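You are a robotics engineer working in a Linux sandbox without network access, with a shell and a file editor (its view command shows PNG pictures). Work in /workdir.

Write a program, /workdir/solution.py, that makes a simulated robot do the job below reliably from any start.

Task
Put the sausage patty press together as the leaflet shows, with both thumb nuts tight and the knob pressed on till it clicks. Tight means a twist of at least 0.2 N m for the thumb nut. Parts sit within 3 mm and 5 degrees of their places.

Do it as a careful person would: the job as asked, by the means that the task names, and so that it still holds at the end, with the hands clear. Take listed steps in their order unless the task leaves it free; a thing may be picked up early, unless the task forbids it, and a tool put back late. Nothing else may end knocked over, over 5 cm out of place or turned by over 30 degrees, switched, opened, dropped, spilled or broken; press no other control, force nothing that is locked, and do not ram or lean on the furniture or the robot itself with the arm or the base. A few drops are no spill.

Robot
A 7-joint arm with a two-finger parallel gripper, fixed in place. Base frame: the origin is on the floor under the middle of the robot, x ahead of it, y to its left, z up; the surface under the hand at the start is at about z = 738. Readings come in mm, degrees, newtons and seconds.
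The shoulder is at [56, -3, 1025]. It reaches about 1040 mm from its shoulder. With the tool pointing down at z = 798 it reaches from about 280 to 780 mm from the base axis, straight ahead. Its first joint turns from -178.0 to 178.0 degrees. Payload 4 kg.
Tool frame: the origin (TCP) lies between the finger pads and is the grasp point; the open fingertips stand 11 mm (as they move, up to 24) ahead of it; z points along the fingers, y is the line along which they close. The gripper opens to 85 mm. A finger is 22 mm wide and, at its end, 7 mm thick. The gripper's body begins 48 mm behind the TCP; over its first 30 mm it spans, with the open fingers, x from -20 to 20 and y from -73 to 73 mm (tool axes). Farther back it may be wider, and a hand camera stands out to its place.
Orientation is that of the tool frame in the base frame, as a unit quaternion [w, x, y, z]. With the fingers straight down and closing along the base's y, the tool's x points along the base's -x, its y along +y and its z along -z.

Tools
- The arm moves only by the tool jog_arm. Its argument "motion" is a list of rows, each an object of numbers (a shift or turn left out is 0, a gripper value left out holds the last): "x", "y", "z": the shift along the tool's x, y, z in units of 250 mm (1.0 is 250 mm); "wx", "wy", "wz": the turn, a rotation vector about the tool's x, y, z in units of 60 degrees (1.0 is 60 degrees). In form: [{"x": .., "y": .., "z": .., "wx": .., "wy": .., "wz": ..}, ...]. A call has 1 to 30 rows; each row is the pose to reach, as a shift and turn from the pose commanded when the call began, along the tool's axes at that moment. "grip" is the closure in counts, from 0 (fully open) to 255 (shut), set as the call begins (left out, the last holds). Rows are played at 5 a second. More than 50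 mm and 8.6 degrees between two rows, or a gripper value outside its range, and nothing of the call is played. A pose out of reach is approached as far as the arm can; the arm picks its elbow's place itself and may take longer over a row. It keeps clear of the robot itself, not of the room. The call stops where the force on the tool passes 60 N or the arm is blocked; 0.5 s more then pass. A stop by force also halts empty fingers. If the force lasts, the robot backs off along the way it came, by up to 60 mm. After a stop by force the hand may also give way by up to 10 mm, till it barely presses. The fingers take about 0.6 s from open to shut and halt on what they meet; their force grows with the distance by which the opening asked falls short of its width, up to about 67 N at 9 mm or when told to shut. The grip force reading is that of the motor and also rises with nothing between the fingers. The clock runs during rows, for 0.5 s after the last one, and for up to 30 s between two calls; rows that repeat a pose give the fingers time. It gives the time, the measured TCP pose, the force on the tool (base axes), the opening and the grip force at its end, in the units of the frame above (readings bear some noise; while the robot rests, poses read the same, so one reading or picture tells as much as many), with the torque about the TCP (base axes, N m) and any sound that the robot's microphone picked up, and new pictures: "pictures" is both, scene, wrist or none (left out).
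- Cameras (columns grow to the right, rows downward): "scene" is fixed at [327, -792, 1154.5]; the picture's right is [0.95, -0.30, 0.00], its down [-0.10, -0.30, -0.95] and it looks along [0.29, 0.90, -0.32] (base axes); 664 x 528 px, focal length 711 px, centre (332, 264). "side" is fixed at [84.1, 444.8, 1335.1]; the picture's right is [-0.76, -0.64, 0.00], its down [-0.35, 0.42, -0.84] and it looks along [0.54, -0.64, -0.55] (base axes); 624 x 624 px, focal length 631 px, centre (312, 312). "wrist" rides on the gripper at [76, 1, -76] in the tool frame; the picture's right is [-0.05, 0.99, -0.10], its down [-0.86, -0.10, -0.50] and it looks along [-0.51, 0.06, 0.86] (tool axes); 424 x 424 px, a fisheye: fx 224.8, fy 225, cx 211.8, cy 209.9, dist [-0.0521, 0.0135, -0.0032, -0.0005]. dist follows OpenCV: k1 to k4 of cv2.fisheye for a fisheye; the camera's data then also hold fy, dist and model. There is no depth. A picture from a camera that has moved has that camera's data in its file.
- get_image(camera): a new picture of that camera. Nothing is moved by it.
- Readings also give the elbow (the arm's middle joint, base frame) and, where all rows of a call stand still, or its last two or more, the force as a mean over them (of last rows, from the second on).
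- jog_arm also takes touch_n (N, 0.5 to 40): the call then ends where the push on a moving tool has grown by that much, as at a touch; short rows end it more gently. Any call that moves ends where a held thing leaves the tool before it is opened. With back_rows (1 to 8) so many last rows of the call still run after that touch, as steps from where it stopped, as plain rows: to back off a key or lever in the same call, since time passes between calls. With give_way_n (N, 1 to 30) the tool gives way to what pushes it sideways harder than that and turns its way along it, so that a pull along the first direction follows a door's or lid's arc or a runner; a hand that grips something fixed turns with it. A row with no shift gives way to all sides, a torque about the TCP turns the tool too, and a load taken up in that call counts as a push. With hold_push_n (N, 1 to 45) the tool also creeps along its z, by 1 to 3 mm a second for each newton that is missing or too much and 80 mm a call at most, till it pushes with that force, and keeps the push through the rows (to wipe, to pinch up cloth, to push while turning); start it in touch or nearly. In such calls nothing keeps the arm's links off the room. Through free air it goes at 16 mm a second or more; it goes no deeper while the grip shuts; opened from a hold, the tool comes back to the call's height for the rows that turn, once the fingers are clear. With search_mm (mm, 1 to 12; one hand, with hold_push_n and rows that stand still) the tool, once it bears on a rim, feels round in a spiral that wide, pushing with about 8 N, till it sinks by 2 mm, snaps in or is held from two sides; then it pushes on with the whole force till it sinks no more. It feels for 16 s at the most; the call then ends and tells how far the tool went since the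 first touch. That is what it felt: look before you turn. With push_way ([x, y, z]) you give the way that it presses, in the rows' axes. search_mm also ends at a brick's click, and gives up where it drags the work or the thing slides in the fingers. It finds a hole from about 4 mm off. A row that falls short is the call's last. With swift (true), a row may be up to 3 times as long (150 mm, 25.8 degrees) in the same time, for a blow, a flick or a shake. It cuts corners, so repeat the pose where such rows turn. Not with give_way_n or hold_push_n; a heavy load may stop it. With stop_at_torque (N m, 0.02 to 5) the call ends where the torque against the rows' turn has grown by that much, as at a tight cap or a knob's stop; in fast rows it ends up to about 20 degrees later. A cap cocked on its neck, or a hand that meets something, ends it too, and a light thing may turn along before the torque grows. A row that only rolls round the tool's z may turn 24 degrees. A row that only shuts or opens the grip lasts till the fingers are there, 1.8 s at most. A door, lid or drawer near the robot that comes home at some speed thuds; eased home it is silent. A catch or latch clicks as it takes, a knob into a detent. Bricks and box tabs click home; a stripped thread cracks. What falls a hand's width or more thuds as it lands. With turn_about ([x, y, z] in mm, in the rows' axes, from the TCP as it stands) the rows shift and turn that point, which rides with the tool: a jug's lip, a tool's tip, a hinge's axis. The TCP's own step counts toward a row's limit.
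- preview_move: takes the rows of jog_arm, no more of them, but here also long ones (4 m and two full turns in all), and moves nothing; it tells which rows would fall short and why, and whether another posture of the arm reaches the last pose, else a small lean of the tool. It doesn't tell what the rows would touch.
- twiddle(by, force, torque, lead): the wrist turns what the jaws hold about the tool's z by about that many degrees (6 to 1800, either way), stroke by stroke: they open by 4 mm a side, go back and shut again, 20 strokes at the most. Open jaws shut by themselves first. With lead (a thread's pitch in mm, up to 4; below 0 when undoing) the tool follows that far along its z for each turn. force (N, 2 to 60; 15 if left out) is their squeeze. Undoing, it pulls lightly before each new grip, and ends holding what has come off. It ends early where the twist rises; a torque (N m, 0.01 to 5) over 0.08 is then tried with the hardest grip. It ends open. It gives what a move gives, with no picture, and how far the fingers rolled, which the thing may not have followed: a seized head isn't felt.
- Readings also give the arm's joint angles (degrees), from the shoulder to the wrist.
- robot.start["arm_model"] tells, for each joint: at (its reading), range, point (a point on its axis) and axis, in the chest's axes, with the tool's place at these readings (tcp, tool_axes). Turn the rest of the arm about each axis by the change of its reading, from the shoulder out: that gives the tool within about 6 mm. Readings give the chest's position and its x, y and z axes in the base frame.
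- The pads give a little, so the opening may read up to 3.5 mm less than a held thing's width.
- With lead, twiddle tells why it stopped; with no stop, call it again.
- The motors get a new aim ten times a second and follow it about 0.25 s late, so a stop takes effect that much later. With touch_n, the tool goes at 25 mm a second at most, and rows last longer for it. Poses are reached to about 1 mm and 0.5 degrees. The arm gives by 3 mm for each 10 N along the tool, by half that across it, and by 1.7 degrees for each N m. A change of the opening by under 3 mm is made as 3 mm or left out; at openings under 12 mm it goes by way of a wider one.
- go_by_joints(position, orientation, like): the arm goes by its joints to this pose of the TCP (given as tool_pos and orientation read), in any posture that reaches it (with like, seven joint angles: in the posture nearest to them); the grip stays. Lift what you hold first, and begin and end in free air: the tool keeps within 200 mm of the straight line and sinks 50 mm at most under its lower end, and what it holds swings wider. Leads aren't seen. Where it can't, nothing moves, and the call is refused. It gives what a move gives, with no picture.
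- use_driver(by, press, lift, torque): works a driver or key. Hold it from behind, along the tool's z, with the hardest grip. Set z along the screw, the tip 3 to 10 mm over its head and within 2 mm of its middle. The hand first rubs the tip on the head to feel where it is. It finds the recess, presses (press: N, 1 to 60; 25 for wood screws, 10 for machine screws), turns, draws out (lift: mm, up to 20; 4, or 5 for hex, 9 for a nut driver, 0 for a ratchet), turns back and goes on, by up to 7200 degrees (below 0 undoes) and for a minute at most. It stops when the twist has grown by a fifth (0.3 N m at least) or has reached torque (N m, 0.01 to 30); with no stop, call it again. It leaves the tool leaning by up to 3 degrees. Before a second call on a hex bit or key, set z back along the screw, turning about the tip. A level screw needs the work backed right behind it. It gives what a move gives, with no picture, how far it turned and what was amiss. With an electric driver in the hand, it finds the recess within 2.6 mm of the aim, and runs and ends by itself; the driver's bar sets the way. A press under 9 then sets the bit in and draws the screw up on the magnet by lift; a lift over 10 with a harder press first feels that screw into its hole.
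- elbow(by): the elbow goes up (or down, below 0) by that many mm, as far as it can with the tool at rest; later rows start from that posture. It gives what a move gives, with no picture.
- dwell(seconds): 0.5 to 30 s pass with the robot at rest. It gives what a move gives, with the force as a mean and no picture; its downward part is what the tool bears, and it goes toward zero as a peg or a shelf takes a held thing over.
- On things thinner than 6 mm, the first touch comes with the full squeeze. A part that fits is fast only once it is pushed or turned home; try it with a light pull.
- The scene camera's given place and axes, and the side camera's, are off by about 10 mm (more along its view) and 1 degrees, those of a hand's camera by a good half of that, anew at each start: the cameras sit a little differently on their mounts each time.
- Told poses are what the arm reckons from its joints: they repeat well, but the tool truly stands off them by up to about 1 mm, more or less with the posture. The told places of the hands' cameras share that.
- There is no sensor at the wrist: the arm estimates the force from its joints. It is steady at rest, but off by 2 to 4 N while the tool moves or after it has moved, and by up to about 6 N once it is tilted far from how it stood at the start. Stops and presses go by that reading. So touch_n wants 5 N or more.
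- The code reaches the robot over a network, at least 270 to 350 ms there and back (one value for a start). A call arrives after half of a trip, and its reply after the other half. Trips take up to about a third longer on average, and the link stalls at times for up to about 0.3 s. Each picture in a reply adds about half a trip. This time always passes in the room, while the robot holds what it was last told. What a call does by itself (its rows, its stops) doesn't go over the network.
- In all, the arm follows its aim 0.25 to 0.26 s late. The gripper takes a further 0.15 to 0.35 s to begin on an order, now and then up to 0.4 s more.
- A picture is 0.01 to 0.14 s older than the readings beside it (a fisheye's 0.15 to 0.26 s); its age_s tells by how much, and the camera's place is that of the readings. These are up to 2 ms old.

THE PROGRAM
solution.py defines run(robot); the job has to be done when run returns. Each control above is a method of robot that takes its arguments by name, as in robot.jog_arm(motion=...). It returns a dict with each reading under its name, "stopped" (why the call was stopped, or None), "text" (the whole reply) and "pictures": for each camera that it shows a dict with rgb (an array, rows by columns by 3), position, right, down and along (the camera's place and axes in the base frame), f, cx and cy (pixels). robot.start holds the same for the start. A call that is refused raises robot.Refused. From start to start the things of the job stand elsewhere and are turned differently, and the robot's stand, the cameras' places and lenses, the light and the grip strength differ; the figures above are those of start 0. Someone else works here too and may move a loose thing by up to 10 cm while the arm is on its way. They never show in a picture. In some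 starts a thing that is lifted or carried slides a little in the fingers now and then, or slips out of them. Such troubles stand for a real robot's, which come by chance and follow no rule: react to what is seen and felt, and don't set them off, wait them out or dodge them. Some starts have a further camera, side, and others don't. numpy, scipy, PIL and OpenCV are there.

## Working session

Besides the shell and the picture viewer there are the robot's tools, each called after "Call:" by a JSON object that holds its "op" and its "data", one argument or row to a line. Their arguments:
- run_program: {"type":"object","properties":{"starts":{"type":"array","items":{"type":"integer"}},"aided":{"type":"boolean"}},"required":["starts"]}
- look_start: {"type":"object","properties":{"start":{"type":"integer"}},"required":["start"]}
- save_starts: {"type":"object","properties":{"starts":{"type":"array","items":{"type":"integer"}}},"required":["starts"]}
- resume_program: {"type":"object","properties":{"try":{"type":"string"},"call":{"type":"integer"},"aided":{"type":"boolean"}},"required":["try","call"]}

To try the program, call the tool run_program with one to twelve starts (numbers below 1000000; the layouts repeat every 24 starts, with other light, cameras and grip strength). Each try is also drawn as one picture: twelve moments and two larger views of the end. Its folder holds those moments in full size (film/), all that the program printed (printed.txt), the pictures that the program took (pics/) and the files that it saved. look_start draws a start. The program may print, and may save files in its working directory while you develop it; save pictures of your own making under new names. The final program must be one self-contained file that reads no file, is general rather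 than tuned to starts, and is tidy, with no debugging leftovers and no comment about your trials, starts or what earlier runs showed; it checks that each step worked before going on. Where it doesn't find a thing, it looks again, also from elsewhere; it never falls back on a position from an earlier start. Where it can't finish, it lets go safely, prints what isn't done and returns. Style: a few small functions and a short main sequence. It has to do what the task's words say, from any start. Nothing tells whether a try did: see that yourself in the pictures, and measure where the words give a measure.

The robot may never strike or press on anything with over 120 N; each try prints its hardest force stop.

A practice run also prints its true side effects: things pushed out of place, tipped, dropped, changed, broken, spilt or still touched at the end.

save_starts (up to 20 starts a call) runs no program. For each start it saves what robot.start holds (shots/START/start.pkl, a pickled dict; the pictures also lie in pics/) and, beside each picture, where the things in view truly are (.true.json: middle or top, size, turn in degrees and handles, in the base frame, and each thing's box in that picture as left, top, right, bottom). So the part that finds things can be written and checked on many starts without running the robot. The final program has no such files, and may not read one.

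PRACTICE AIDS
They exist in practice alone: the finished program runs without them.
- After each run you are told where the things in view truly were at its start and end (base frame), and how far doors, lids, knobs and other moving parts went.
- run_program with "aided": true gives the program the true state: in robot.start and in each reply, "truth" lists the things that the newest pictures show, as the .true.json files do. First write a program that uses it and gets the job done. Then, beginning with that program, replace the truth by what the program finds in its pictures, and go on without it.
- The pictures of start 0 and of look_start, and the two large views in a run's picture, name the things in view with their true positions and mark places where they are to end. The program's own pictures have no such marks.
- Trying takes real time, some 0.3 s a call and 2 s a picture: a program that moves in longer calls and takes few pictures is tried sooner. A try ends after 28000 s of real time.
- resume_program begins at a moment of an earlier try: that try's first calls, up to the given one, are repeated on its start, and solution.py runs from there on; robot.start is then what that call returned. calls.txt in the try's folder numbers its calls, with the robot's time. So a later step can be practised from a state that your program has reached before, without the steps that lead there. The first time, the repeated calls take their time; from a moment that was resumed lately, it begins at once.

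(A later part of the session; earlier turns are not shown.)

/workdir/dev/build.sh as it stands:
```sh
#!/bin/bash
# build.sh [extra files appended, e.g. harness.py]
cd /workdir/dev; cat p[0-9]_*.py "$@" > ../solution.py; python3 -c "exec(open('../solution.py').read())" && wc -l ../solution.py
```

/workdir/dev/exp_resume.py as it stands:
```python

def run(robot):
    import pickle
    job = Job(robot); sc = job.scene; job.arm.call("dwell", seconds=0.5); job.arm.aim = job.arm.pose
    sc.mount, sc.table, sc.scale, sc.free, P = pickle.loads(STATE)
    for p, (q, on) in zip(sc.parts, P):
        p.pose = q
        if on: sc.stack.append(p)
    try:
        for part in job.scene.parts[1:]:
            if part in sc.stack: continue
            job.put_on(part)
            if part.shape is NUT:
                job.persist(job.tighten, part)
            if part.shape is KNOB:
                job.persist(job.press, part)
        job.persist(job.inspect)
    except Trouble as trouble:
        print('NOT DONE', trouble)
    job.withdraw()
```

```bash
cd /workdir/dev; ./build.sh; cat p1_model.py p2_vision.py
```

```text
1173 ../solution.py
"""Puts the patty press together: disc, ring, plunger, cross bar, two thumb nuts, knob.

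The parts are found by fitting their outlines to pictures of the wrist camera, whose mount is
calibrated on them first. Lengths are in mm, angles in degrees, poses are 4 x 4 matrices.
"""
from itertools import cycle, product

import cv2
import numpy as np
from scipy import ndimage
from scipy.optimize import linear_sum_assignment
from scipy.spatial import ConvexHull, cKDTree
from scipy.spatial.transform import Rotation

norm = np.linalg.norm


# ---------------------------------------------------------------- poses

def shift(x=0.0, y=0.0, z=0.0):
    pose = np.eye(4)
    pose[:3, 3] = x, y, z
    return pose


def turn(x=0.0, y=0.0, z=0.0):
    pose = np.eye(4)
    pose[:3, :3] = cv2.Rodrigues(np.radians([x, y, z]))[0]
    return pose


def inverse(pose):
    return np.linalg.inv(pose)


def moved(pose, points):
    return np.asarray(points) @ pose[:3, :3].T + pose[:3, 3]


def origin(pose):
    return pose[:3, 3].copy()


def with_origin(pose, point):
    return shift(*(point - origin(pose))) @ pose


def twist(pose):
    """The shift and the rotation vector of a pose."""
    return np.r_[origin(pose), Rotation.from_matrix(pose[:3, :3]).as_rotvec(degrees=True)]


def from_twist(values):
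    return shift(*values[:3]) @ turn(*values[3:])


def heading(vector):
    return np.degrees(np.arctan2(vector[1], vector[0]))


def wrap(angle, period=360):
    return (angle + period / 2) % period - period / 2


# ---------------------------------------------------------------- shapes

class Shape:
    """A part at nominal size, upright, with its origin under its middle.

    solids: (x, half length, half width, profile); a profile of (radius, z) is swept round that rectangle.
    circles: (x, radius, z, facing) of holes and grooves.
    tint: weights of log R, G, B whose sum is higher on the part than around it.
    tilts: those at which it can rest on the table.
    convincing: the rating that a sighting of it needs.
    """

    def __init__(self, solids, circles, tint, tilts=(0,), convincing=1.7):
        self.solids = [(x, a, b, np.array(profile, float)) for x, a, b, profile in solids]
        self.tint, self.tilts, self.convincing, self.round = tint, tilts, convincing, solids[0][1] == 0
        self.height = max(profile[-1, 1] for *_, profile in self.solids)
        edges = [edge for solid in self.solids for edge in self.solid_edges(*solid)]
        edges += [self.rim(x, 0, 0, r, z, (0, up), (0, up), True) for x, r, z, up in circles]
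        self.points, self.tangents, self.left, self.right, self.sharp = map(np.concatenate, zip(*edges))

    @staticmethod
    def rim(x, a, b, r, z, below, above, sharp):
        """Points of a level edge, their tangents and the normals of the two faces that meet there."""
        if a:
            long, short = np.linspace(-a, a, int(a)), np.linspace(-b, b, int(b))
            sides = [(a, v, 0) for v in short] + [(u, b, 1) for u in long]
            u, v, quarter = np.array(sides + [(-u, -v, k + 2) for u, v, k in sides]).T
            angle = quarter * np.pi / 2
        else:
            angle = np.linspace(0, 2 * np.pi, 2 * int(10 + 2 * r), endpoint=False)
            u = v = 0 * angle
        out, up = np.c_[np.cos(angle), np.sin(angle), 0 * angle], np.array([0, 0, 1])
        return (np.c_[x + u, v, z + 0 * u] + r * out, np.cross(up, out), below[0] * out + below[1] * up,
                above[0] * out + above[1] * up, np.full(len(u), sharp))

    def solid_edges(self, x, a, b, profile):
        """The rims of a solid and, on a round one, the lines up its side that may form its outline."""
        steps = np.diff(profile, axis=0)
        normals = np.vstack([(0, -1), steps[:, ::-1] * (1, -1) / norm(steps, axis=1)[:, None], (0, 1)])
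        for (r, z), below, above in zip(profile, normals, normals[1:]):
            yield self.rim(x, a, b, r, z, below, above, below @ above < 0.5)
        for start, step, normal in zip(profile, steps, normals[1:] if a == 0 else []):
            for share in np.arange(0.7, norm(step), 2) / norm(step):
                points, tangents, out, _, sharp = self.rim(x, 0, 0, *(start + share * step), normal, normal, False)
                spread = tangents * np.tan(np.pi / len(points))
                yield points, np.cross(out, tangents), out - spread, out + spread, sharp

    def distance(self, points):
        """Rough distance to the surface, below 0 inside."""
        x, y, z = np.moveaxis(points, -1, 0)
        gaps = []
        for middle, a, b, profile in self.solids:
            radius = np.hypot(np.maximum(abs(x - middle) - a, 0), np.maximum(abs(y) - b, 0))
            ends = np.maximum(profile[0, 1] - z, z - profile[-1, 1])
            gaps.append(np.maximum(radius - np.interp(z, profile[:, 1], profile[:, 0]), ends))
        return np.min(gaps, axis=0)


RED, PALE, STEEL, DARK, BRASS = (1, -1, 0), (-2, 0, 2), (-3, 2, 0), (-1, 0, 0), (0, 1, -1)
POST_X, PLATE_TOP, POST_TOP, BAR_TOP, STUD_TOP = 60, 18, 80, 94, 108
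BASE = Shape([(0, 80, 45, [(1, 0), (3.2, 1.7), (4.5, 4), (4.6, 14.7), (3.5, 16.6), (1, PLATE_TOP)]),
              (0, 0, 0, [(4.5, PLATE_TOP), (4.5, 21), (3.5, 22)])]
             + [(x, 0, 0, profile) for x in (-POST_X, POST_X)
                for profile in ([(7, PLATE_TOP), (7, POST_TOP)], [(4, POST_TOP), (4, STUD_TOP - 2), (3, STUD_TOP)])],
             [], RED)
DISC = Shape([(0, 0, 0, [(26, 0), (26, 12)])], [(0, 5.5, 0, -1)], PALE, (0, 90, 180))
RING = Shape([(0, 0, 0, [(30, 0), (30, 36)])], [(0, 26.7, 36, 1), (0, 27, 0, -1)], STEEL, (0, 90))
PLUNGER = Shape([(0, 0, 0, [(24.5, 0), (25.8, 1.2), (26, 11)]), (0, 0, 0, [(6, 12), (6, 107), (5, 108)])],
                [(0, 5.8, 107.3, 1)], PALE, (0, 102), convincing=1.4)
BAR = Shape([(0, 79, 13, [(1, 0), (1, 14)])],
            [(x, r, 14, 1) for x, r in ((-POST_X, 4.3), (0, 6.3), (POST_X, 4.3))], RED, (0, 90), convincing=2.1)
NUT = Shape([(0, 0, 0, [(14.5, 4), (14.5, 16)]), (0, 0, 0, [(9, 0), (9, 4)])],
            [(0, 4, 16, 1), (0, 4.4, 0, -1)], BRASS, (0, 90, 180))
KNOB = Shape([(0, 0, 0, [(10.5, 0), (10.5, 12), (19.5, 18.5), (19.5, 30), (12.5, 35)])],
             [(0, 6.5, 0, -1)], DARK, (0, 64, 90, 180))


class Part:
    """seat: its place on the base; entry: how far above it the part first meets the press;
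    span, grip: what the fingers span, and at what height on the part. All at nominal size."""

    def __init__(self, name, shape, seat, entry, span, grip):
        self.name, self.shape, self.seat, self.entry, self.span, self.grip = name, shape, seat, entry, span, grip
        self.pose = None

    def width(self, scene):
        """Its true width between the fingers, as it lies."""
        on_edge = self.shape is BAR and abs(self.pose[2, 1]) > 0.7
        return scene.scale * (BAR.height if on_edge else self.span)

    def hull(self, scene):
        return moved(self.pose, scene.scale * self.shape.points[::5])

    def middle(self, scene):
        return moved(self.pose, (0, 0, scene.scale * self.shape.height / 2))

    def either_way_up(self, scene):
        flipped = self.pose @ shift(z=scene.scale * self.shape.height) @ turn(x=180)
        return [self.pose, flipped] if 180 in self.shape.tilts else [self.pose]

    def upright(self):
        return self.pose[2, 2] > 0.98


def press_parts():
    """The base, then the other parts in the leaflet's order."""
    nut_start = STUD_TOP - 6.3
    return [Part("base", BASE, (0, 0, 0), 0, 14, 60),
            Part("grooved disc", DISC, (0, 0, PLATE_TOP), 5, 52, 9),
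            Part("patty ring", RING, (0, 0, PLATE_TOP), 13, 60, 22),
            Part("plunger", PLUNGER, (0, 0, 31), 23, 12, 80),
            Part("cross bar", BAR, (0, 0, POST_TOP), 59, 28, 7),
            Part("first thumb nut", NUT, (-POST_X, 0, nut_start), 7, 29, 12),
            Part("second thumb nut", NUT, (POST_X, 0, nut_start), 7, 29, 12),
            Part("knob", KNOB, (0, 0, 128), 11, 39.5, 24)]


# ---------------------------------------------------------------- the hand

CAMERA = np.array([76, 0, -76])


def tip_length(opening):
    """How far the fingertips stand ahead of the TCP: they swing on links as they close."""
    return np.sqrt(57.15 ** 2 - (opening / 2 - 5) ** 2) - 32.7 + opening / 140


def hand_distance(points, opening):
    """Rough distance of points in the tool frame to the fingers, their links and the gripper's body."""
    x, y, z = np.moveaxis(points, -1, 0)
    x, y, back = abs(x), abs(y), tip_length(opening) - z
    fingers = np.max([x - 11, opening / 2 - y, y - opening / 2 - 7 - 0.3 * np.maximum(back, 0), -back, back - 40], 0)
    hollow = np.minimum(np.interp(z, (-48, -22), (5 + opening / 4.5, opening / 2)) - y, z + 48)
    links = np.max([x - 20, 0.7 * (y - opening / 2 + 18 - back), y - 73, 36 - back, hollow], 0)
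    return np.minimum(fingers, links)


def wrist_distance(points):
    """Rough distance of points in the tool frame to the camera and the wrist."""
    barrel = np.maximum(norm(points[:, :2], axis=1) - 55, points[:, 2] + 72)
    return np.minimum(barrel, norm(points - CAMERA - (9, 0, -14), axis=1) - 30)


def hand_corners(opening):
    """Outermost points of the fingertips, the links, the wrist and the camera, in the tool frame."""
    rings = [(11, opening / 2 + 7, tip_length(opening)), (20, 73, -45), (55, 30, -72), (45, 45, -310)]
    corners = [(i * x, j * y, z) for x, y, z in rings for i in (-1, 1) for j in (-1, 1)]
    return np.array(corners + [CAMERA + (18, j * 18, 4) for j in (-1, 1)])


# ---------------------------------------------------------------- vision

FAINT, GLARE = 0.2, 232


class View:
    """A picture of the wrist camera, with the tool's pose and opening. vivid: with more contrast in the glare."""

    def __init__(self, picture, tool, opening):
        self.tool, self.opening = tool, opening
        self.told = shift(*picture["position"])
        self.told[:3, :3] = np.c_[picture["right"], picture["down"], picture["along"]]
        self.focal = np.array([picture["f"], picture.get("fy", picture["f"])])
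        self.centre = np.array([picture["cx"], picture["cy"]])
        self.dist = picture["dist"]
        self.rgb = picture["rgb"].astype(np.float32)
        self.vivid = self.rgb + 4 * np.maximum(self.rgb - GLARE, 0)
        self.edges = edge_directions(self.vivid)

    def project(self, points):
        """Pixels of points given in the camera's frame."""
        radius = np.hypot(points[..., 0], points[..., 1]) + 1e-9
        angle = np.minimum(np.arctan2(radius, points[..., 2]), 1.4)
        bent = angle * np.polyval([*self.dist[::-1], 1], angle ** 2)
        return points[..., :2] * (bent / radius)[..., None] * self.focal + self.centre

    def in_frame(self, pixels):
        size = np.array(self.rgb.shape[1::-1])
        return (abs(pixels - size / 2) < size / 2 - 5).all(-1) & (norm(pixels - self.centre, axis=-1) < 0.52 * size[0])


def sample(image, pixels):
    return cv2.remap(image, pixels.astype(np.float32), None, cv2.INTER_LINEAR, borderMode=cv2.BORDER_REPLICATE)


def edge_directions(rgb):
    """Cosine and sine of twice the direction across each edge, fading out where it is faint."""
    smooth = cv2.GaussianBlur(np.sqrt(rgb + 30), (0, 0), 0.7)
    slope = (cv2.Scharr(smooth, -1, 1, 0) + 1j * cv2.Scharr(smooth, -1, 0, 1)) / 32
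    doubled = (slope ** 2).sum(2) / ((abs(slope) ** 2).sum(2) + FAINT ** 2)
    return np.dstack([doubled.real, doubled.imag])


def nearest_edges(view, pixels, normals, reach):
    """Offset along each normal, in pixels, of the clearest edge within reach, and a weight for it."""
    steps = np.arange(-reach - 2, reach + 2.1, 0.25)
    line = pixels[:, None] + steps[:, None] * normals[:, None]
    along = normals[:, None, ::-1] * (1, -1)
    colour = sum(sample(view.rgb, line + k * along) for k in (-1, 0, 1)) / 3
    colour /= np.sqrt(colour.mean(1, keepdims=True) + 30)
    slope = 2 * norm(ndimage.gaussian_filter1d(colour, 2.2, axis=1, order=1), axis=2)
    before, here, after = slope[:, :-2], slope[:, 1:-1], slope[:, 2:]
    steps = steps[1:-1]
    merit = (here >= before) * (here > after) * (abs(steps) <= reach) * here * np.exp(-(steps / reach) ** 2)
    best = np.arange(len(pixels)), merit.argmax(1)
    fine = (after - before)[best] / np.maximum(2 * here - before - after, 1e-6)[best] / 8
    return steps[best[1]] + np.clip(fine, -0.2, 0.2), (merit[best] > 0) * np.clip(here[best] / 0.5 - 0.2, 0, 1)


class Scene:
    """What is known of the table, the parts and the camera's mount.

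    stack: the parts that sit on the base; free: the lines that bound the table between the robot and the parts.
    """

    def __init__(self):
        self.table, self.scale, self.mount = 738.0, 0.96, np.eye(4)
        self.parts = press_parts()
        self.base, self.stack, self.free = self.parts[0], [], []

    def group(self, part):
        """The part and what it carries."""
        return [part] + self.stack * (part is self.base)

    def others(self, *parts):
        return [other for other in self.parts if other not in parts and other.pose is not None]

    def seat(self, part):
        return self.base.pose @ shift(*self.scale * np.array(part.seat))

    def seated(self, part):
        return part.upright() and norm(origin(part.pose - self.seat(part))) < 3

    def restack(self):
        for part in self.stack:
            part.pose = self.seat(part)

    def camera(self, view):
        return view.told @ self.mount

    def pixels(self, view, points):
        return view.project(moved(inverse(self.camera(view)), points))

    def distance(self, part, points):
        return self.scale * part.shape.distance(moved(inverse(part.pose), points) / self.scale)

    def in_sight(self, view, points):
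        """Which points lie in the picture and are not hidden by the hand."""
        to_tool = inverse(view.tool)
        eye, local = moved(to_tool, origin(self.camera(view))), moved(to_tool, points)
        free = view.in_frame(self.pixels(view, points))
        for x in (20, 11, 4, -4, -11):
            share = (eye[0] - x) / np.maximum(eye[0] - local[..., :1], eye[0] - x)
            free &= hand_distance(eye + share * (local - eye), view.opening) > 2
        return free

    def outline(self, view, part):
        """The visible edge points of a part in its own frame, their pixels and their normals in the picture."""
        shape, eye = part.shape, origin(self.camera(view))
        rays = moved(inverse(part.pose), eye) / self.scale - shape.points
        left, right = (rays * shape.left).sum(1) > 0, (rays * shape.right).sum(1) > 0
        index = np.flatnonzero((left != right) | (shape.sharp & left))
        points = moved(part.pose, self.scale * shape.points[index])
        rays = (eye - points) / norm(eye - points, axis=1)[:, None]
        path = points[:, None] + np.r_[1.5, 3:180:3][:, None] * rays[:, None]
        seen = self.in_sight(view, points) & (self.distance(part, path).min(1) > -0.25)
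        for other in self.others(part):
            if norm(path[::8] - origin(other.pose), axis=2).min(initial=999) < 130:
                seen &= self.distance(other, path).min(1) > 0
        index, points = index[seen], points[seen]
        pixels, bounding = self.pixels(view, points), (left != right)[index]
        keep = np.flatnonzero(bounding | (cKDTree(pixels[bounding]).query(pixels)[0] > 3))
        keep = keep[np.unique(pixels[keep] // 2, axis=0, return_index=True)[1]]
        index, points, pixels = index[keep], points[keep], pixels[keep]
        along = self.pixels(view, points + 0.1 * shape.tangents[index] @ part.pose[:3, :3].T) - pixels
        return shape.points[index], pixels, along[:, ::-1] * (1, -1) / (norm(along, axis=1)[:, None] + 1e-12)

    def match(self, view, part, reach):
        """Pairs a part's outline with edges of the picture."""
        points, pixels, normals = self.outline(view, part)
        offsets, weights = nearest_edges(view, pixels, normals, reach) if len(points) else np.zeros((2, 0))
        return points, pixels + offsets[:, None] * normals, normals, weights

    def misfit(self, view, part, points, edges, normals, _):
        return ((self.pixels(view, moved(part.pose, self.scale * points)) - edges) * normals).sum(1)

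    def support(self, views, part, offsets=np.zeros((1, 3))):
        """How well the pictures bear out a part's outline, from about 0 to 1, with the part shifted by each offset."""
        votes = [np.zeros((len(offsets), 8))]
        for view, member in product(views, self.group(part)):
            points, _, normals = self.outline(view, member)
            if len(points):
                pixels = self.pixels(view, moved(member.pose, self.scale * points) + offsets[:, None])
                votes.append((sample(view.edges, pixels) @ (1, 1j) * (normals @ (1, -1j)) ** 2).real)
        return np.hstack(votes).mean(1)

    def precision(self, views, part):
        """The share of a part's outline that meets an edge to within a pixel."""
        matches = [(view, part, *self.match(view, part, 3)) for view in views]
        hits = sum(match[-1] @ (abs(self.misfit(*match)) < 0.8) for match in matches)
        return hits / (5 + sum(match[-1].sum() for match in matches))

    def fit(self, views, parts, apply, spread, reaches):
        """Finds the values, of about the given spread, with which apply(values) lays the outlines on the edges."""
        values, unit = np.zeros(len(spread)), np.eye(len(spread))
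        apply(values)
        for reach in reaches:
            matches = [(view, part, *self.match(view, part, reach)) for view in views for part in parts]
            trust = np.concatenate([match[-1] for match in matches])

            def errors(trial):
                apply(trial * spread)
                return np.concatenate([self.misfit(*match) for match in matches])

            error, step = errors(values), 0 * values
            slopes = np.array([(errors(values + 0.01 * axis) - error) / 0.01 for axis in unit])
            for _ in range(8):
                weighted = slopes * trust / (1 + ((error + step @ slopes) / (0.25 * reach)) ** 2)
                step = -np.linalg.solve(weighted @ slopes.T + unit, weighted @ error + values)
            values = values + step
            apply(values * spread)

    def calibrate(self, views, parts, reaches):
        """Fits the camera's mount, the table's height, the parts' size and their places on the table together."""
        mount, table, scale, poses = self.mount, self.table, self.scale, [part.pose for part in parts]

        def apply(values):
            self.mount, self.table, self.scale = mount @ from_twist(values[:6]), table + values[6], scale + values[7]
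            for part, pose, (x, y, yaw) in zip(parts, poses, values[8:].reshape(-1, 3)):
                part.pose = shift(x, y, values[6]) @ pose @ turn(z=yaw)

        self.fit(views, parts, apply, [4, 4, 4, 0.7, 0.7, 0.7, 10, 0.04] + [10, 10, 5] * len(parts), reaches)
```

```bash
cd /workdir/dev; cat p3_find.py p4_arm.py p5_plan.py
```

```text
# ---------------------------------------------------------------- finding parts

CELL = 2.5
DOUBTFUL, BORNE_OUT = 0.3, 0.4


def clarity(scene, view, points):
    """How well a picture shows these points: best from near and from above."""
    rays = origin(scene.camera(view)) - points
    return scene.in_sight(view, points) * (200 * rays[..., 2] ** 2 / norm(rays, axis=-1) ** 3) ** 3


def best_views(scene, views, part):
    rated = [(clarity(scene, view, part.hull(scene)).mean(), view) for view in views]
    return [view for rating, view in sorted(rated, key=lambda pair: -pair[0])[:3] if rating > 0]


def level_grid(centre, radius, height, step):
    steps = np.arange(-radius, radius + 1, step)
    return np.dstack(np.meshgrid(centre[0] + steps, centre[1] + steps, height))


def from_above(scene, views, grid):
    """The pictures blended on a level grid, and the cells that any of them shows."""
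    colours = [sample(view.vivid, scene.pixels(view, grid)) for view in views]
    weights = np.array([cv2.resize(clarity(scene, view, grid[2::4, 2::4]), grid.shape[:2]) for view in views])
    return np.float32(np.average(colours, 0, np.stack([weights ** 2 + 1e-12] * 3, -1))), weights.max(0) > 1e-3


def resting(scene, part, tilt, yaw=0):
    """The part's pose when it rests with its middle over the origin."""
    tilted = turn(y=tilt) if part.shape.round else turn(x=tilt)
    pose = turn(z=yaw) @ tilted @ shift(z=-scene.scale * part.shape.height / 2)
    return shift(z=-moved(pose, scene.scale * part.shape.points)[:, 2].min()) @ pose


def likeness(scene, part, tints, edges):
    """For each cell of a blend, how much a patch with the part's footprint and tint stands out there."""
    columns = np.array([level_grid((0, 0), 46 * CELL, z, CELL) for z in range(2, 32, 4)])
    patch = np.uint8(scene.distance(part, columns).min(0) < 0.5)
    core, rim = cv2.erode(patch, None), cv2.dilate(patch, None, iterations=3) - patch
    contrast = cv2.filter2D(tints, -1, core / core.sum() - rim / rim.sum())
    model = edge_directions(np.float32(np.dstack([patch + 0.3 * core] * 3)) * 4)
    outline = sum(cv2.filter2D(edges[..., k], -1, model[..., k]) for k in (0, 1)) / norm(model, axis=2).sum()
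    return (contrast > 0.12) * (outline + 0.5 * np.minimum(contrast, 0.5))


def likely_poses(scene, views, part, near, radius, tilt=0):
    """The poses, at the level of the point near, where the part's likeness is highest, with their likeness."""
    _, _, half_width, profile = part.shape.solids[0]
    size = scene.scale * (profile.max(0) + (2 * half_width, 0))
    grid = level_grid(near, radius + 90, near[2] + (size[0] if tilt % 180 else size[1] - 1), CELL)
    colours, allowed = from_above(scene, views, grid)
    tints, edges = np.log(colours + 10) @ part.shape.tint, edge_directions(colours)
    allowed &= abs(grid - near).max(2) < radius
    for other in scene.others(*scene.group(part)):
        allowed &= scene.distance(other, level_grid(near, radius + 90, near[2] + 14, CELL)) > 8
    headings = range(0, 180, 4) if not part.shape.round else range(0, 360, 10) if tilt % 180 else [0]
    poses, scores = [resting(scene, part, tilt, yaw) for yaw in headings], []
    for part.pose in poses:
        scores.append(likeness(scene, part, tints, edges))
    score, best = np.max(scores, 0) * allowed, np.argmax(scores, 0)
    peaks = np.argwhere((score == ndimage.maximum_filter(score, 11)) & (score > 0.01))
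    peaks = sorted(map(tuple, peaks), key=lambda cell: -score[cell])[:1 + radius // 45]
    return [(shift(*grid[cell][:2], near[2]) @ poses[best[cell]], score[cell]) for cell in peaks]


def settle(scene, views, part, reach, angles=None, pivot=None):
    """Shifts a part level by up to reach, and turns it, to where the pictures show it; gives its support."""
    angles = angles or ((0,) if part.shape.round else range(-4, 5))
    middle, start, votes = (pivot or part).middle(scene), part.pose, []
    offsets = level_grid((0, 0), reach, 0, 1.5).reshape(-1, 3)

    def apply(values):
        part.pose = shift(*middle + (*values[:2], 0)) @ turn(z=values[2]) @ shift(*-middle) @ start
        if part is scene.base:
            scene.restack()

    for angle in angles:
        apply((0, 0, angle))
        votes.append(scene.support(views, part, offsets))
    i, j = np.unravel_index(np.argmax(votes), np.shape(votes))
    best = np.r_[offsets[j, :2], angles[i]]
    scene.fit(views, scene.group(part), lambda values: apply(best + values), (3, 3, min(max(angles), 3)), (2.5, 1.5))
    return scene.support(views, part)[0]


def likeliest(scene, views, part, poses):
    """Settles a part from each of these poses and keeps the one that explains the most edges."""
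    rated = []
    for part.pose in poses:
        beyond_chance = settle(scene, views, part, 6) - 0.35
        rated.append((beyond_chance * sum(len(scene.outline(view, part)[0]) for view in views), part.pose))
    part.pose = max(rated, key=lambda pair: pair[0])[1]


def prop_up(scene, views, part):
    """Lets a part that touches another rise and tilt, if the pictures bear that out better."""
    middle, flat, before = shift(*part.middle(scene)), part.pose, scene.support(views, part)[0]

    def apply(values):
        part.pose = middle @ from_twist(values) @ inverse(middle) @ flat

    gaps = [scene.distance(other, part.hull(scene)).min() for other in scene.others(part)]
    if part is not scene.base and min(gaps) < 4:
        scene.fit(views, [part], apply, (5, 5, 8, 12, 12, 12), (8, 6, 4, 3, 2, 1.5))
        if scene.support(views, part)[0] < max(before, BORNE_OUT) + 0.1:
            part.pose = flat
    return scene.support(views, part)[0]


def sunk(scene, part):
    """Whether a loose part would stick in the table or in the base."""
    hull = part.hull(scene)
    return part is not scene.base and min(hull[:, 2].min() - scene.table, scene.distance(scene.base, hull).min()) < -5


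def sightings(scene, views, part, near, radius, tilts=(0,)):
    """Rating, middle and pose of each spot where the pictures may show the part."""
    found, last = [], part.pose
    for tilt in tilts:
        for part.pose, score in likely_poses(scene, views, part, near, radius, tilt):
            clearest = best_views(scene, views, part)
            settle(scene, clearest, part, 9, range(0, 360, 10) if part.shape.round and tilt % 180 else None)
            support = prop_up(scene, clearest, part)
            if support > BORNE_OUT and not sunk(scene, part):
                found.append((score + support + scene.precision(clearest, part), part.middle(scene), part.pose))
    part.pose = last
    return found


def seat_sighting(scene, views, part):
    """Rating, middle and pose of the part, supposing that it sits on its seat."""
    last, part.pose = part.pose, scene.seat(part)
    support = settle(scene, best_views(scene, views, part), part, 3)
    seen = part.shape.convincing + support - 0.5, part.middle(scene), part.pose
    part.pose = last
    return seen


def stray_sightings(scene, views, part, spot, radius):
    """Sightings of a part however it lies, on the table, on the base's plate or on its seat."""
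    found = sightings(scene, views, part, (*spot[:2], scene.table), radius, part.shape.tilts)
    plate = moved(scene.base.pose, (0, 0, scene.scale * PLATE_TOP))
    if part is not scene.base and scene.distance(scene.base, np.r_[spot[:2], plate[2]]) < radius:
        found += [seen for seen in sightings(scene, views, part, plate, 89, part.shape.tilts)
                  if scene.distance(scene.base, np.r_[seen[1][:2], plate[2]]) < 20]
        found.append(seat_sighting(scene, views, part))
    return found


def identify(scene, views, parts):
    """Finds the loose parts. Some look alike, so the spots are shared out for the best total rating."""
    near = origin(scene.base.pose)
    found = [(row, *seen) for row, part in enumerate(parts)
             for seen in sightings(scene, views, part, near, 500) if seen[0] > part.shape.convincing]
    spots = np.array([middle for _, _, middle, _ in found])
    ratings, poses = np.zeros((len(parts), len(found))), {}
    for row, rating, middle, pose in sorted(found, key=lambda seen: seen[1]):
        column = np.argmax(norm((spots - middle)[:, :2], axis=1) < 22)
        ratings[row, column], poses[row, column] = rating, pose
    for row, column in zip(*linear_sum_assignment(ratings, maximize=True)):
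        parts[row].pose = poses.get((row, column))


# ---------------------------------------------------------------- the arm

SHOULDER = np.array([60, 0, 1025])
UPPER_ARM, FOREARM, WRIST_TO_TCP, REACH = 421, 314, 309.5, 720


class Trouble(Exception):
    """A step did not go as it should."""


class OutOfReach(Trouble):
    """The arm fell short of a pose."""


def hand_pose(point, yaw, pitch=0):
    """Fingers down with the camera toward yaw; pitch tips them toward the camera's side."""
    return shift(*point) @ turn(z=yaw) @ turn(x=180) @ turn(y=pitch)


def bearing(point):
    return heading(point - SHOULDER)


def wrist(pose):
    return moved(pose, (0, 0, -WRIST_TO_TCP)) - SHOULDER


def wrist_angles(pose):
    """The sizes of the last three joint angles, with the elbow up."""
    span = norm(wrist(pose))
    bend = np.arccos(np.clip((span ** 2 + FOREARM ** 2 - UPPER_ARM ** 2) / (2 * span * FOREARM), -1, 1))
    forearm = turn(z=heading(wrist(pose))) @ turn(y=90 + np.degrees(bend - np.arcsin(wrist(pose)[2] / span)))
    local = inverse(forearm) @ pose
    return np.abs([heading(local[:2, 2]), np.degrees(np.arccos(np.clip(local[2, 2], -1, 1))), heading(local[2, :2])])


def strain(pose):
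    """How far a pose lies beyond the arm's easy range; 0 within it."""
    swivel, bend, roll = wrist_angles(pose)
    span = norm(wrist(pose))
    return np.maximum([span - REACH, 300 - span, swivel - 100, 12 - bend, bend - 110, roll - 140], 0).sum()


def within_reach(pose):
    """The pose, leaning outward about the fingertips as far as the arm needs."""
    tips = shift(*moved(pose, (0, 0, 20))) @ turn(z=bearing(origin(pose)))
    for lean in range(60):
        leaning = tips @ turn(y=-lean) @ inverse(tips) @ pose
        if norm(wrist(leaning)) <= REACH:
            break
    return leaning


def attitude(pose, roll=0):
    """Place, lean and yaw; the yaw is counted so that no way between two poses passes the wrist's stop."""
    axis = np.cross((0, 0, -1), pose[:3, 2])
    lean = axis * np.degrees(np.arctan2(norm(axis), -pose[2, 2])) / (norm(axis) + 1e-12)
    ahead = bearing(origin(pose)) + roll
    return np.r_[origin(pose), lean[:2], ahead + wrap(heading((turn(*-lean) @ pose)[:, 0]) - ahead)]


class Arm:
    def __init__(self, robot):
        self.robot, self.clicked = robot, False
        self.reply = self.pose = self.aim = self.opening = None

    def call(self, name, **arguments):
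        """Runs a control and notes its readings; gives why it stopped."""
        try:
            self.reply = getattr(self.robot, name)(**arguments)
        except self.robot.Refused as refusal:
            raise Trouble(f"{name} was refused ({refusal})") from refusal
        self.pose = shift(*self.reply["tool_pos"])
        self.pose[:3, :3] = Rotation.from_quat(np.roll(self.reply["orientation"], -1)).as_matrix()
        self.opening = self.reply["finger_gap"]
        self.clicked |= any(sound in str(self.reply.get("heard")) for sound in ("snap", "click"))
        if name not in ("jog_arm", "dwell"):
            self.aim = self.pose
        return self.reply["stopped"] or ""

    def unfold(self):
        """Takes a posture with the elbow up and the wrist in the middle of its range."""
        orientation = np.roll(Rotation.from_matrix(hand_pose((0, 0, 0), 0, 10)[:3, :3]).as_quat(), 1)
        self.call("go_by_joints", position=[490, 80, 1040], orientation=orientation.tolist(),
                  like=[10, 20, 0, 90, 0, 60, -10])

    def play(self, poses, **options):
        rows = [twist(inverse(self.aim) @ pose) / (250, 250, 250, 60, 60, 60) for pose in poses]
        motion = [dict(zip(("x", "y", "z", "wx", "wy", "wz"), row.tolist())) for row in rows]
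        stopped = self.call("jog_arm", motion=motion, **options)
        miss = twist(inverse(poses[-1]) @ self.pose)
        self.aim = self.pose if stopped or norm(miss) > 3 else poses[-1] @ from_twist(0.3 * miss)
        return stopped

    def path(self, goal, step):
        start = attitude(self.aim, self.reply["joint angles"][6])
        way = attitude(goal) - start
        count = int(max(norm(way[:3]) / step, norm(way[3:]) / 7)) + 1
        return [shift(x, y, z) @ turn(u, v) @ hand_pose((0, 0, 0), yaw)
                for x, y, z, u, v, yaw in np.linspace(start, start + way, count + 1)[1:]]

    def move(self, goal, step=40, **options):
        """Goes straight to a pose; gives whether a touch that was asked for stopped it."""
        for _ in range(4):
            stopped = self.play(self.path(goal, step)[:30], **options)
            if "left the tool" in stopped or stopped and not options:
                raise Trouble(stopped.split(";")[0].split(": ")[-1])
            if stopped or norm(twist(inverse(goal) @ self.pose)) < 4:
                return bool(stopped)
        raise OutOfReach("a pose was out of reach")

    def grip(self, opening):
        self.play([self.aim], grip=int(np.clip(round(3 * (85 - opening)), 0, 255)))

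    def look(self):
        self.call("dwell", seconds=0.5)
        return View(self.robot.get_image(camera="wrist")["pictures"]["wrist"], self.pose, self.opening)


# ---------------------------------------------------------------- planning

PITCHES = (0, 8, 15, 22, 30, 45, 58, -20, -33, -45)
FINGER_PLAY = 16


def yaws(part):
    return range(0, 360, 15 if part.shape.round else 180)


def grasps(scene, part, pitch):
    """Poses of the tool, at this pitch, whose fingers close level across the part."""
    low = moved(part.pose, (0, 0, scene.scale * part.grip)) - (0, 0, 9)
    low[2] = max(low[2], part.hull(scene)[:, 2].min() + 1.5)
    corner = 11 if pitch >= 0 else -11
    leaning = shift(x=pitch / 5 - corner) @ turn(y=pitch) @ shift(x=corner, z=-tip_length(part.width(scene)))
    axis = part.pose[:3, 2 if part.shape.round else 0]
    headings = yaws(part) if abs(axis[2]) > 0.98 else (heading(axis), heading(-axis))
    return [hand_pose(low, yaw) @ leaning for yaw in headings]


def most_upright(scene, part, in_hand, clearance=5):
    """The smallest tilt at which a part that is held so can be set down, with the hand clear of the table."""
    for tilt in (sign * tilt for tilt in part.shape.tilts for sign in (1, -1)):
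        tool = resting_tool(scene, part, in_hand, tilt)
        if tool[2, 2] < -0.45 and moved(tool, hand_corners(0)[4:])[:, 2].min() > clearance:
            break
    return tilt


def resting_tool(scene, part, in_hand, tilt):
    """The tool's pose when the part that it holds rests at the origin with this tilt.

    The bar is not stood on its edge, but leant over so far that it tips onto its face.
    """
    if part.shape is BAR:
        tool = resting(scene, part, 0.6 * tilt) @ inverse(in_hand)
        return turn(z=-heading(tool[:, 0])) @ tool
    tool = hand_pose((0, 0, 0), 0, heading((-in_hand[2, 2], in_hand[0, 2])) - tilt)
    return shift(*origin(resting(scene, part, tilt)) - origin(tool @ in_hand)) @ tool


class Room:
    """Rates poses of the hand by the room that it has among the other parts.

    Only the table between the robot and the parts is known to be free; beyond it, things may rise steeply.
    """

    def __init__(self, scene, part, opening):
        self.scene, self.opening = scene, opening
        self.obstacles = cKDTree(np.vstack([other.hull(scene) for other in scene.others(part)]))

    def outside(self, points):
        return (points[..., :2] @ self.scene.free[:, :2].T + self.scene.free[:, 2]).max(-1)

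    def cost(self, tool):
        near = self.obstacles.data[self.obstacles.query_ball_point(moved(tool, (0, 0, -100)), 180)]
        local = moved(inverse(tool), near)
        gap = np.minimum(hand_distance(local, self.opening), wrist_distance(local)).min(initial=25)
        corners = moved(tool, hand_corners(self.opening))
        beyond = np.maximum(self.outside(corners) - 0.5 * (corners[:, 2] - self.scene.table), 0)
        awkward = 30 * (strain(tool) + strain(within_reach(shift(z=170) @ tool))) + wrist_angles(tool)[2] / 15
        return 25 - gap + 12 * max(6 - gap, 0) + 0.7 * beyond.max() + awkward

    def best(self, tools):
        return min(tools, key=self.cost)


def plan_pick(scene, part, shunned):
    """The tool's pose for taking a part: so that it can go on the press if it is upright, else be turned up."""
    width = part.width(scene)
    room, options = Room(scene, part, width + FINGER_PLAY), []
    for pitch in PITCHES:
        tools = grasps(scene, part, pitch)
        hold = inverse(part.pose) @ tools[0]
        placing = min(60, *(room.cost(scene.seat(part) @ turn(z=yaw) @ hold) for yaw in yaws(part)))
        for tool in tools:
            if len(tools) == 2:
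                tool = within_reach(tool)
                tool = shift(z=abs(tool[2, 1]) * (width / 2 + 7)) @ tool
            if not part.upright():
                placing = 3 * abs(most_upright(scene, part, inverse(tool) @ part.pose))
            tried = sum(40 * (tool[:3, 1] @ other[:3, 1]) ** 8 for other in shunned)
            options.append((room.cost(tool) + placing + 0.8 * abs(pitch) + 600 * abs(tool[2, 1]) + tried, tool))
    return min(options, key=lambda option: option[0])[1]


def plan_set_down(scene, part, in_hand):
    """The tool's pose for putting the held part, as upright as it can, on a free spot where it is easy to take."""
    room, here = Room(scene, part, part.width(scene) + FINGER_PLAY), origin(part.pose)
    tilt = most_upright(scene, part, in_hand, clearance=0)
    level = resting_tool(scene, part, in_hand, tilt)
    part.pose = level @ in_hand
    hull, taken = part.hull(scene)[::5], cKDTree(room.obstacles.data[:, :2])
    next_grasps = [tool for pitch in ((-33, 58) if tilt else (0,)) for tool in grasps(scene, part, pitch)[:2]
                   if most_upright(scene, part, inverse(tool) @ part.pose) == 0] or [level]

    def cost(place):
        placed = moved(place, hull)
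        crowded = 3 * max(60 - taken.query(placed[:, :2])[0].min(), 0) + 4 * max(room.outside(placed).max() + 10, 0)
        far = 0.4 * abs(norm((origin(place) - SHOULDER)[:2]) - 520) + 0.05 * norm(origin(place) - here)
        return crowded + far + room.cost(place @ level) + min(room.cost(place @ tool) for tool in next_grasps)

    spots = level_grid(origin(scene.base.pose), 390, scene.table, 30).reshape(-1, 3)
    rolls = (-100, -70, 70, 100) if tilt and part.shape.round else range(-90, 91, 45)
    return min((shift(*spot) @ turn(z=bearing(spot) + roll) for spot in spots[room.outside(spots) < 0]
                for roll in rolls), key=cost) @ level


def viewpoint(scene, target, roll, pitch, height):
    """A pose of the tool, at this height over the free table, from which the camera looks toward the target."""
    target = np.r_[target[:2], scene.table]
    for line in scene.free:
        target[:2] -= line[:2] * max(line @ (*target[:2], 1) - 20, 0)
    tool = hand_pose((0, 0, scene.table + height), bearing(target) + roll, pitch)
    eye, ray = moved(tool, CAMERA), tool[:3, :3] @ (-0.36, 0, 1)
    return within_reach(shift(*(target - eye - ray * (target[2] - eye[2]) / ray[2])) @ tool)
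```

```bash
cd /workdir; cat runs/053_start7/printed.txt | tail -30; cat dev/harness.py; cat dev/exp_drop.py; cat dev/mkres.sh
```

```text
DROP plunger [ 8. 15.]
DROP plunger [-1.  3.]
NOT DONE the plunger could not be put on


# ======== dev harness
import builtins, pickle, time, traceback, functools
np.set_printoptions(precision=1, suppress=True, linewidth=200)
_S = dict(shots=[], depth=0, job=None, truth={}, ncall=0, tag='')
_N = {'base': 'press base', 'knob': 'press knob', 'first thumb nut': 'thumb nut', 'second thumb nut': 'thumb nut'}
def log(*a):
    with open('log.txt', 'a') as f: builtins.print(' ' * _S['depth'], *a, file=f)
def print(*a): log('PRINT', *a); builtins.print(*a)
def _err(part):
    L = [t for t in (_S['shots'][-1]['truth'] or []) if t['name'] == _N.get(part.name, part.name)]
    if not L or part.pose is None: return ''
    c = moved(part.pose, (0, 0, part.shape.height * _S['job'].scene.scale / 2)); t = min(L, key=lambda t: norm(c - t['centre']))
    return f"err {c - t['centre']} tilt {np.degrees(np.arccos(np.clip(part.pose[2, 2], -1, 1))):.1f}/{t['tilt']}" + ('' if part.shape.round else f" yaw {wrap(heading(part.pose[:, 0]) - t['yaw'], 180):.1f}")
def _wrap(cls, name):
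    f = getattr(cls, name)
    @functools.wraps(f)
    def g(self, *a, **k):
        _S['job'] = self; old = _S['tag']; _S['tag'] = name
        log(f'> {name}', *[x.name for x in a if isinstance(x, Part)], 'call', _S['ncall']); _S['depth'] += 1
        try: return f(self, *a, **k)
        finally:
            _S['depth'] -= 1; _S['tag'] = old
            if name in ('survey', 'put_on', 'tighten'):
                sc = self.scene; pickle.dump((sc.mount, sc.table, sc.scale, getattr(sc, 'free', None), [(p.pose, p in sc.stack) for p in sc.parts]), open(f"state{_S['ncall']}.pkl", 'wb'))
                if name == 'survey': log('table', sc.table, 'scale', sc.scale, twist(sc.mount), [origin(p.pose)[:2] for p in sc.others()])
    setattr(cls, name, g)
for _n in 'survey search pick set_down insert let_go put_on tighten press draw_nearer inspect wrench'.split():
    if hasattr(Job, _n): _wrap(Job, _n)
def _rel(self):
    T = self.arm.robot.r.get_image(camera='wrist').get('truth') if self.arm.robot.start.get('truth') else None
    if not T: return ''
    _S['ncall'] += 1
    try:
        n = min((t for t in T if t["name"] == "thumb nut"), key=lambda t: norm(origin(self.arm.pose) - t["centre"]))
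        b = [t["yaw"] for t in T if t["name"] == "press base"][0]
        return "rel %d base %d" % (wrap(n["yaw"] - b), b)
    except Exception: return '?'
_wrench = Job.wrench
def _w(self, *a):
    r0 = _rel(self); _S['tz'] = []; t = _wrench(self, *a); log('WRENCH', *a[1:], '%.2f' % t, r0, '->', _rel(self)); return t
Job.wrench = _w
_settle, _identify = settle, identify
def settle(scene, views, part, *a, **k):
    if _S.get('quiet'): return _settle(scene, views, part, *a, **k)
    p0 = part.pose; s0 = scene.support(views, part)[0]; e0 = _err(part); s = _settle(scene, views, part, *a, **k)
    log(f"settle {part.name} v{len(_S['shots']) - 1} {s0:.2f}->{s:.2f} d(tool) {views[0].tool[:3, :3].T @ (part.pose - p0)[:3, 3]} rot {norm(twist(inverse(p0) @ part.pose)[3:]):.1f}", _err(part), '| was ' + e0 if len(a) > 1 else '')
    return s
_sightings = sightings
def sightings(scene, views, part, *a, **k):
    _S['quiet'] = 1; t = time.time(); r = _sightings(scene, views, part, *a, **k); _S['quiet'] = 0; out = []; p0 = part.pose
    for rating, m, part.pose in sorted(r, key=lambda x: -x[0])[:4 if len(a) > 2 else 2]:
        out.append(f'{rating:.2f}({scene.support(best_views(scene, views, part), part)[0]:.2f}) {m.round().astype(int)} t{np.degrees(np.arccos(np.clip(part.pose[2, 2], -1, 1))):.0f};')
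    part.pose = p0
    log(f"sight {part.name} v{len(_S['shots']) - 1} {time.time() - t:.0f}s", *out, 'TRUE', [(t['centre'], t['tilt']) for t in (_S['shots'][-1]['truth'] or []) if t['name'] == _N.get(part.name, part.name)]); return r
class _Robot:
    def __init__(s, r): s.r = r; s.start = r.start; s.Refused = r.Refused
    def __getattr__(s, n):
        def f(**k):
            r = getattr(s.r, n)(**k); _S['ncall'] += 1
            if 'wrist_torque' in r: _S.setdefault('tz', []).append(r['wrist_torque'][2])
            if n == 'get_image':
                j = _S['job']; a = j.arm; sc = j.scene; pic = dict(r['pictures'][k['camera']])
                pic.update(tag=_S['tag'], p=origin(a.pose), R=a.pose[:3, :3].copy(), truth=r.get('truth'), gap=a.opening, state=(sc.mount, sc.table, sc.scale, [p.pose for p in sc.parts]), held=j.held and sc.parts.index(j.held), in_hand=j.in_hand)
                _S['shots'].append(pic)
            elif r['stopped'] or r.get('heard') or n == 'twiddle' or any('reach' in x for x in r) or set(k) & {'hold_push_n', 'stop_at_torque'} or k.get('grip') == 255:
                log(f"#{_S['ncall']} {n} t {r['clock']:.0f}", {a: b for a, b in k.items() if a != 'motion'}, r['tool_pos'], 'F', r['ft_force'], 'T', r['wrist_torque'], 'gap', r['finger_gap'], 'j', np.array(r['joint angles'])[[2, 5, 6]], str(r['stopped']).split(';')[0][:60], r.get('heard') or '', r.get('fingers rolled') or '', 'UNREACHED' * any('reach' in x for x in r))
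            return r
        return f
_run = run
def run(robot):
    t = time.time()
    try: _run(_Robot(robot))
    except Exception: print(traceback.format_exc()[-700:])
    finally:
        log('END real %.0f' % (time.time() - t), 'sim', _S['job'].arm.reply['clock']); pickle.dump(_S['shots'], open('shots.pkl', 'wb'))

_insert = Job.insert
def run(robot):
    job = Job(robot)
    rng = np.random.default_rng(int(robot.start["pictures"]["wrist"]["rgb"].sum()))
    target, left = int(rng.choice(TARGETS)), [2]
    def insert(self):
        part, scene, arm = self.held, self.scene, self.arm
        if part is scene.parts[target] and left[0] and part.upright():
            left[0] -= 1
            room = Room(scene, part, arm.opening + FINGER_PLAY)
            tool = min((scene.seat(part) @ turn(z=yaw) @ inverse(self.in_hand) for yaw in yaws(part)), key=room.cost)
            self.hover(tool)
            low = shift(z=part.entry + 8) @ tool
            off = rng.normal(0, 1, 2) * rng.choice([2, 25])
            goal = shift(*off, 0) @ (with_origin(low, origin(low) + rng.random() * origin(arm.aim - low)) if norm(off) < 4 else arm.aim)
            arm.move(goal @ turn(*rng.normal(0, 3, 3)), step=12)
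            arm.grip(arm.opening + 8); arm.grip(0)
            print('DROP', part.name, off.round())
            raise Trouble("dropped")
        return _insert(self)
    Job.insert = insert
    try:
        job.persist(job.survey)
        job.persist(job.draw_nearer)
        for part in job.scene.parts[1:target + 1]:
            job.put_on(part)
        print("OK")
    except Trouble as trouble:
        print("NOT DONE", trouble)
    job.withdraw()
TARGETS = [2, 3, 3, 4, 4, 5, 5, 7]
#!/bin/bash
# mkres.sh RUN CALL : builds a solution that goes on with the job from that call (harness state before it)
cd /workdir/dev; python3 - "$@" <<'PY'
import glob,sys
f=max((int(f.split('state')[-1][:-4]),f) for f in glob.glob(f'../runs/{sys.argv[1]}/state*.pkl') if int(f.split('state')[-1][:-4])<=int(sys.argv[2]))[1]
open('exp_state.py','w').write('\nSTATE = %r\n'%open(f,'rb').read())
PY
./build.sh exp_state.py exp_resume.py harness.py
```

```bash
cd /workdir; ls runs/053_start7; grep -n "DROP" runs/053_start7/log.txt; awk '/DROP/{c++} c>=1' runs/053_start7/log.txt | cut -c1-200 | grep -v "^ *settle" | head -120
```

```text
calls.txt
film
film.png
log.txt
pics
printed.txt
shots.pkl
solution.py
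state29.pkl
state512.pkl
state53.pkl
state77.pkl
43:  PRINT DROP plunger [ 8. 15.]
87:  PRINT DROP plunger [-1.  3.]
  PRINT DROP plunger [ 8. 15.]
  PRINT Trying again: dropped.
  > let_go call 93
   #95 jog_arm t 179 {'grip': 255} [556.0, 337.0, 967.5] F [0.8, -0.6, -0.9] T [-0.02, -0.01, 0.23] gap 0.0 j [ -9.5  49.6 -20.7] None   
  > search plunger call 97
   sight plunger v25 3s 1.88(0.58) [674 246 762] t102; TRUE [([672.0, 244.0, 761.0], 102)]
   sight plunger v25 2s TRUE [([672.0, 244.0, 761.0], 102)]
   sight plunger v29 1s 2.20(0.71) [672 244 762] t102; TRUE [([672.0, 244.0, 761.0], 102)]
  > pick plunger call 116
   #123 jog_arm t 242 {'grip': 255} [693.3, 231.6, 772.8] F [0.3, -1.8, 1.3] T [0.43, 0.02, 0.12] gap 11.2 j [ 12.7  68.5 -48.3] None   
  > let_go call 128
   #130 jog_arm t 250 {'grip': 255} [693.8, 231.4, 898.8] F [0.2, -0.6, -1.4] T [-0.06, 0.14, 0.16] gap 11.2 j [ 13.2  84.4 -49.6] None   
   > set_down call 130
    #133 jog_arm t 266 {'touch_n': 7} [632.9, 108.3, 772.8] F [0.7, -1.0, 1.3] T [0.28, 0.22, 0.14] gap 11.2 j [-15.4  53.   86.8] stopped in row 10: the force on the tool changed by as much    
  > search plunger call 136
   sight plunger v34 2s 2.18(0.57) [642  86 762] t102; 1.74(0.44) [508 171 762] t102; TRUE [([641.0, 85.0, 761.0], 102)]
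   sight plunger v38 1s 2.24(0.60) [642  86 762] t102; TRUE [([641.0, 85.0, 761.0], 102)]
  > pick plunger call 155
   #162 jog_arm t 334 {'grip': 255} [627.2, 123.7, 773.1] F [0.6, -1.8, -0.8] T [0.19, 0.21, -0.11] gap 11.6 j [15.4 62.5 55.5] None   
  > let_go call 167
   #169 jog_arm t 342 {'grip': 255} [626.8, 123.3, 898.9] F [1.8, -0.8, -2.0] T [0.36, 0.36, -0.05] gap 11.6 j [16.2 71.9 63.9] None   
   > set_down call 169
    #172 jog_arm t 358 {'touch_n': 7} [577.5, 131.4, 834.6] F [1.1, -2.4, 0.0] T [0.21, 0.27, 0.03] gap 11.6 j [  62.3   70.9 -103. ] stopped in row 9: the force on the tool changed by as much a   
  > search plunger call 175
   sight plunger v43 3s 1.99(0.48) [581 113 798] t0; 1.68(0.42) [488 109 762] t102; 1.65(0.41) [506 175 762] t102; 1.60(0.42) [578   9 762] t102; TRUE [([582.0, 112.0, 797.0], 0)]
   sight plunger v43 2s TRUE [([582.0, 112.0, 797.0], 0)]
   sight plunger v47 1s 2.19(0.58) [581 112 798] t0; TRUE [([582.0, 112.0, 797.0], 0)]
  > pick plunger call 194
   #201 jog_arm t 417 {'grip': 255} [582.0, 111.9, 838.3] F [0.7, 0.0, -0.1] T [-0.05, 0.21, 0.14] gap 11.2 j [11.9 54.  11. ] None   
  #210 jog_arm t 430 {'grip': 255} [550.0, 326.6, 939.8] F [0.4, -1.0, 1.0] T [0.16, -0.02, 0.19] gap 0.0 j [ 8.8 75.4  0. ] None   
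  PRINT DROP plunger [-1.  3.]
  PRINT Trying again: dropped.
  > let_go call 210
   #212 jog_arm t 432 {'grip': 255} [549.6, 327.0, 965.1] F [-0.4, -1.3, -1.3] T [0.08, 0.01, 0.17] gap 0.0 j [ 8.8 79.3 -0.1] None   
  > search plunger call 214
   sight plunger v52 3s TRUE [([552.0, 323.0, 827.0], 0)]
   sight plunger v52 2s TRUE [([552.0, 323.0, 827.0], 0)]
   sight plunger v56 0s TRUE [([552.0, 323.0, 827.0], 0)]
   sight plunger v56 3s TRUE [([552.0, 323.0, 827.0], 0)]
   sight plunger v61 12s TRUE [([552.0, 323.0, 827.0], 0)]
   sight plunger v61 2s TRUE [([552.0, 323.0, 827.0], 0)]
   sight plunger v65 1s TRUE [([552.0, 323.0, 827.0], 0)]
   sight plunger v65 3s TRUE [([552.0, 323.0, 827.0], 0)]
  PRINT Trying again: the plunger is nowhere to be seen.
  > let_go call 260
  > search plunger call 262
   sight plunger v67 3s TRUE [([552.0, 323.0, 827.0], 0)]
   sight plunger v67 2s TRUE [([552.0, 323.0, 827.0], 0)]
   sight plunger v71 0s TRUE [([552.0, 323.0, 827.0], 0)]
   sight plunger v71 3s TRUE [([552.0, 323.0, 827.0], 0)]
   sight plunger v76 10s 2.04(0.46) [822 132 762] t102; 1.98(0.40) [822 159 762] t102; 1.49(0.41) [829 367 762] t102; TRUE [([552.0, 323.0, 827.0], 0)]
   sight plunger v76 3s TRUE [([552.0, 323.0, 827.0], 0)]
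   sight plunger v80 1s TRUE [([552.0, 323.0, 827.0], 0)]
   sight plunger v84 0s TRUE [([552.0, 323.0, 827.0], 0)]
   sight plunger v84 3s TRUE [([552.0, 323.0, 827.0], 0)]
   sight plunger v88 1s TRUE [([552.0, 323.0, 827.0], 0)]
  PRINT Trying again: the plunger is nowhere to be seen.
  > let_go call 332
  > search plunger call 334
   sight plunger v90 7s TRUE [([552.0, 323.0, 827.0], 0)]
   sight plunger v90 4s TRUE [([552.0, 323.0, 827.0], 0)]
   sight plunger v94 0s TRUE [([552.0, 323.0, 827.0], 0)]
   sight plunger v94 4s TRUE [([552.0, 323.0, 827.0], 0)]
   sight plunger v99 9s 1.48(0.42) [828 367 762] t102; TRUE [([552.0, 323.0, 827.0], 0)]
   sight plunger v99 3s TRUE [([552.0, 323.0, 827.0], 0)]
   sight plunger v103 0s TRUE [([552.0, 323.0, 827.0], 0)]
   sight plunger v103 3s TRUE [([552.0, 323.0, 827.0], 0)]
   sight plunger v107 1s TRUE [([552.0, 323.0, 827.0], 0)]
  PRINT Trying again: the plunger is nowhere to be seen.
  > let_go call 392
  > search plunger call 394
   sight plunger v109 4s TRUE [([552.0, 323.0, 827.0], 0)]
   sight plunger v109 2s TRUE [([552.0, 323.0, 827.0], 0)]
   sight plunger v113 0s TRUE [([552.0, 323.0, 827.0], 0)]
   sight plunger v113 7s TRUE [([552.0, 323.0, 827.0], 0)]
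   sight plunger v118 9s TRUE [([552.0, 323.0, 827.0], 0)]
   sight plunger v118 3s TRUE [([552.0, 323.0, 827.0], 0)]
   sight plunger v122 0s TRUE [([552.0, 323.0, 827.0], 0)]
   sight plunger v122 3s TRUE [([552.0, 323.0, 827.0], 0)]
  PRINT Trying again: the plunger is nowhere to be seen.
  > let_go call 440
  > search plunger call 442
   sight plunger v124 4s TRUE [([552.0, 323.0, 827.0], 0)]
   sight plunger v124 3s TRUE [([552.0, 323.0, 827.0], 0)]
   sight plunger v128 0s TRUE [([552.0, 323.0, 827.0], 0)]
   sight plunger v128 3s TRUE [([552.0, 323.0, 827.0], 0)]
   sight plunger v133 10s 2.03(0.45) [822 131 762] t102; 1.89(0.42) [822 167 762] t102; 1.50(0.41) [828 367 762] t102; TRUE [([552.0, 323.0, 827.0], 0)]
   sight plunger v133 3s TRUE [([552.0, 323.0, 827.0], 0)]
   sight plunger v137 1s TRUE [([552.0, 323.0, 827.0], 0)]
   sight plunger v141 0s TRUE [([552.0, 323.0, 827.0], 0)]
   sight plunger v141 3s TRUE [([552.0, 323.0, 827.0], 0)]
   sight plunger v145 1s TRUE [([552.0, 323.0, 827.0], 0)]
  PRINT Trying again: the plunger is nowhere to be seen.
 PRINT NOT DONE the plunger could not be put on
 > let_go call 512
 END real 998 sim 1117.9
```

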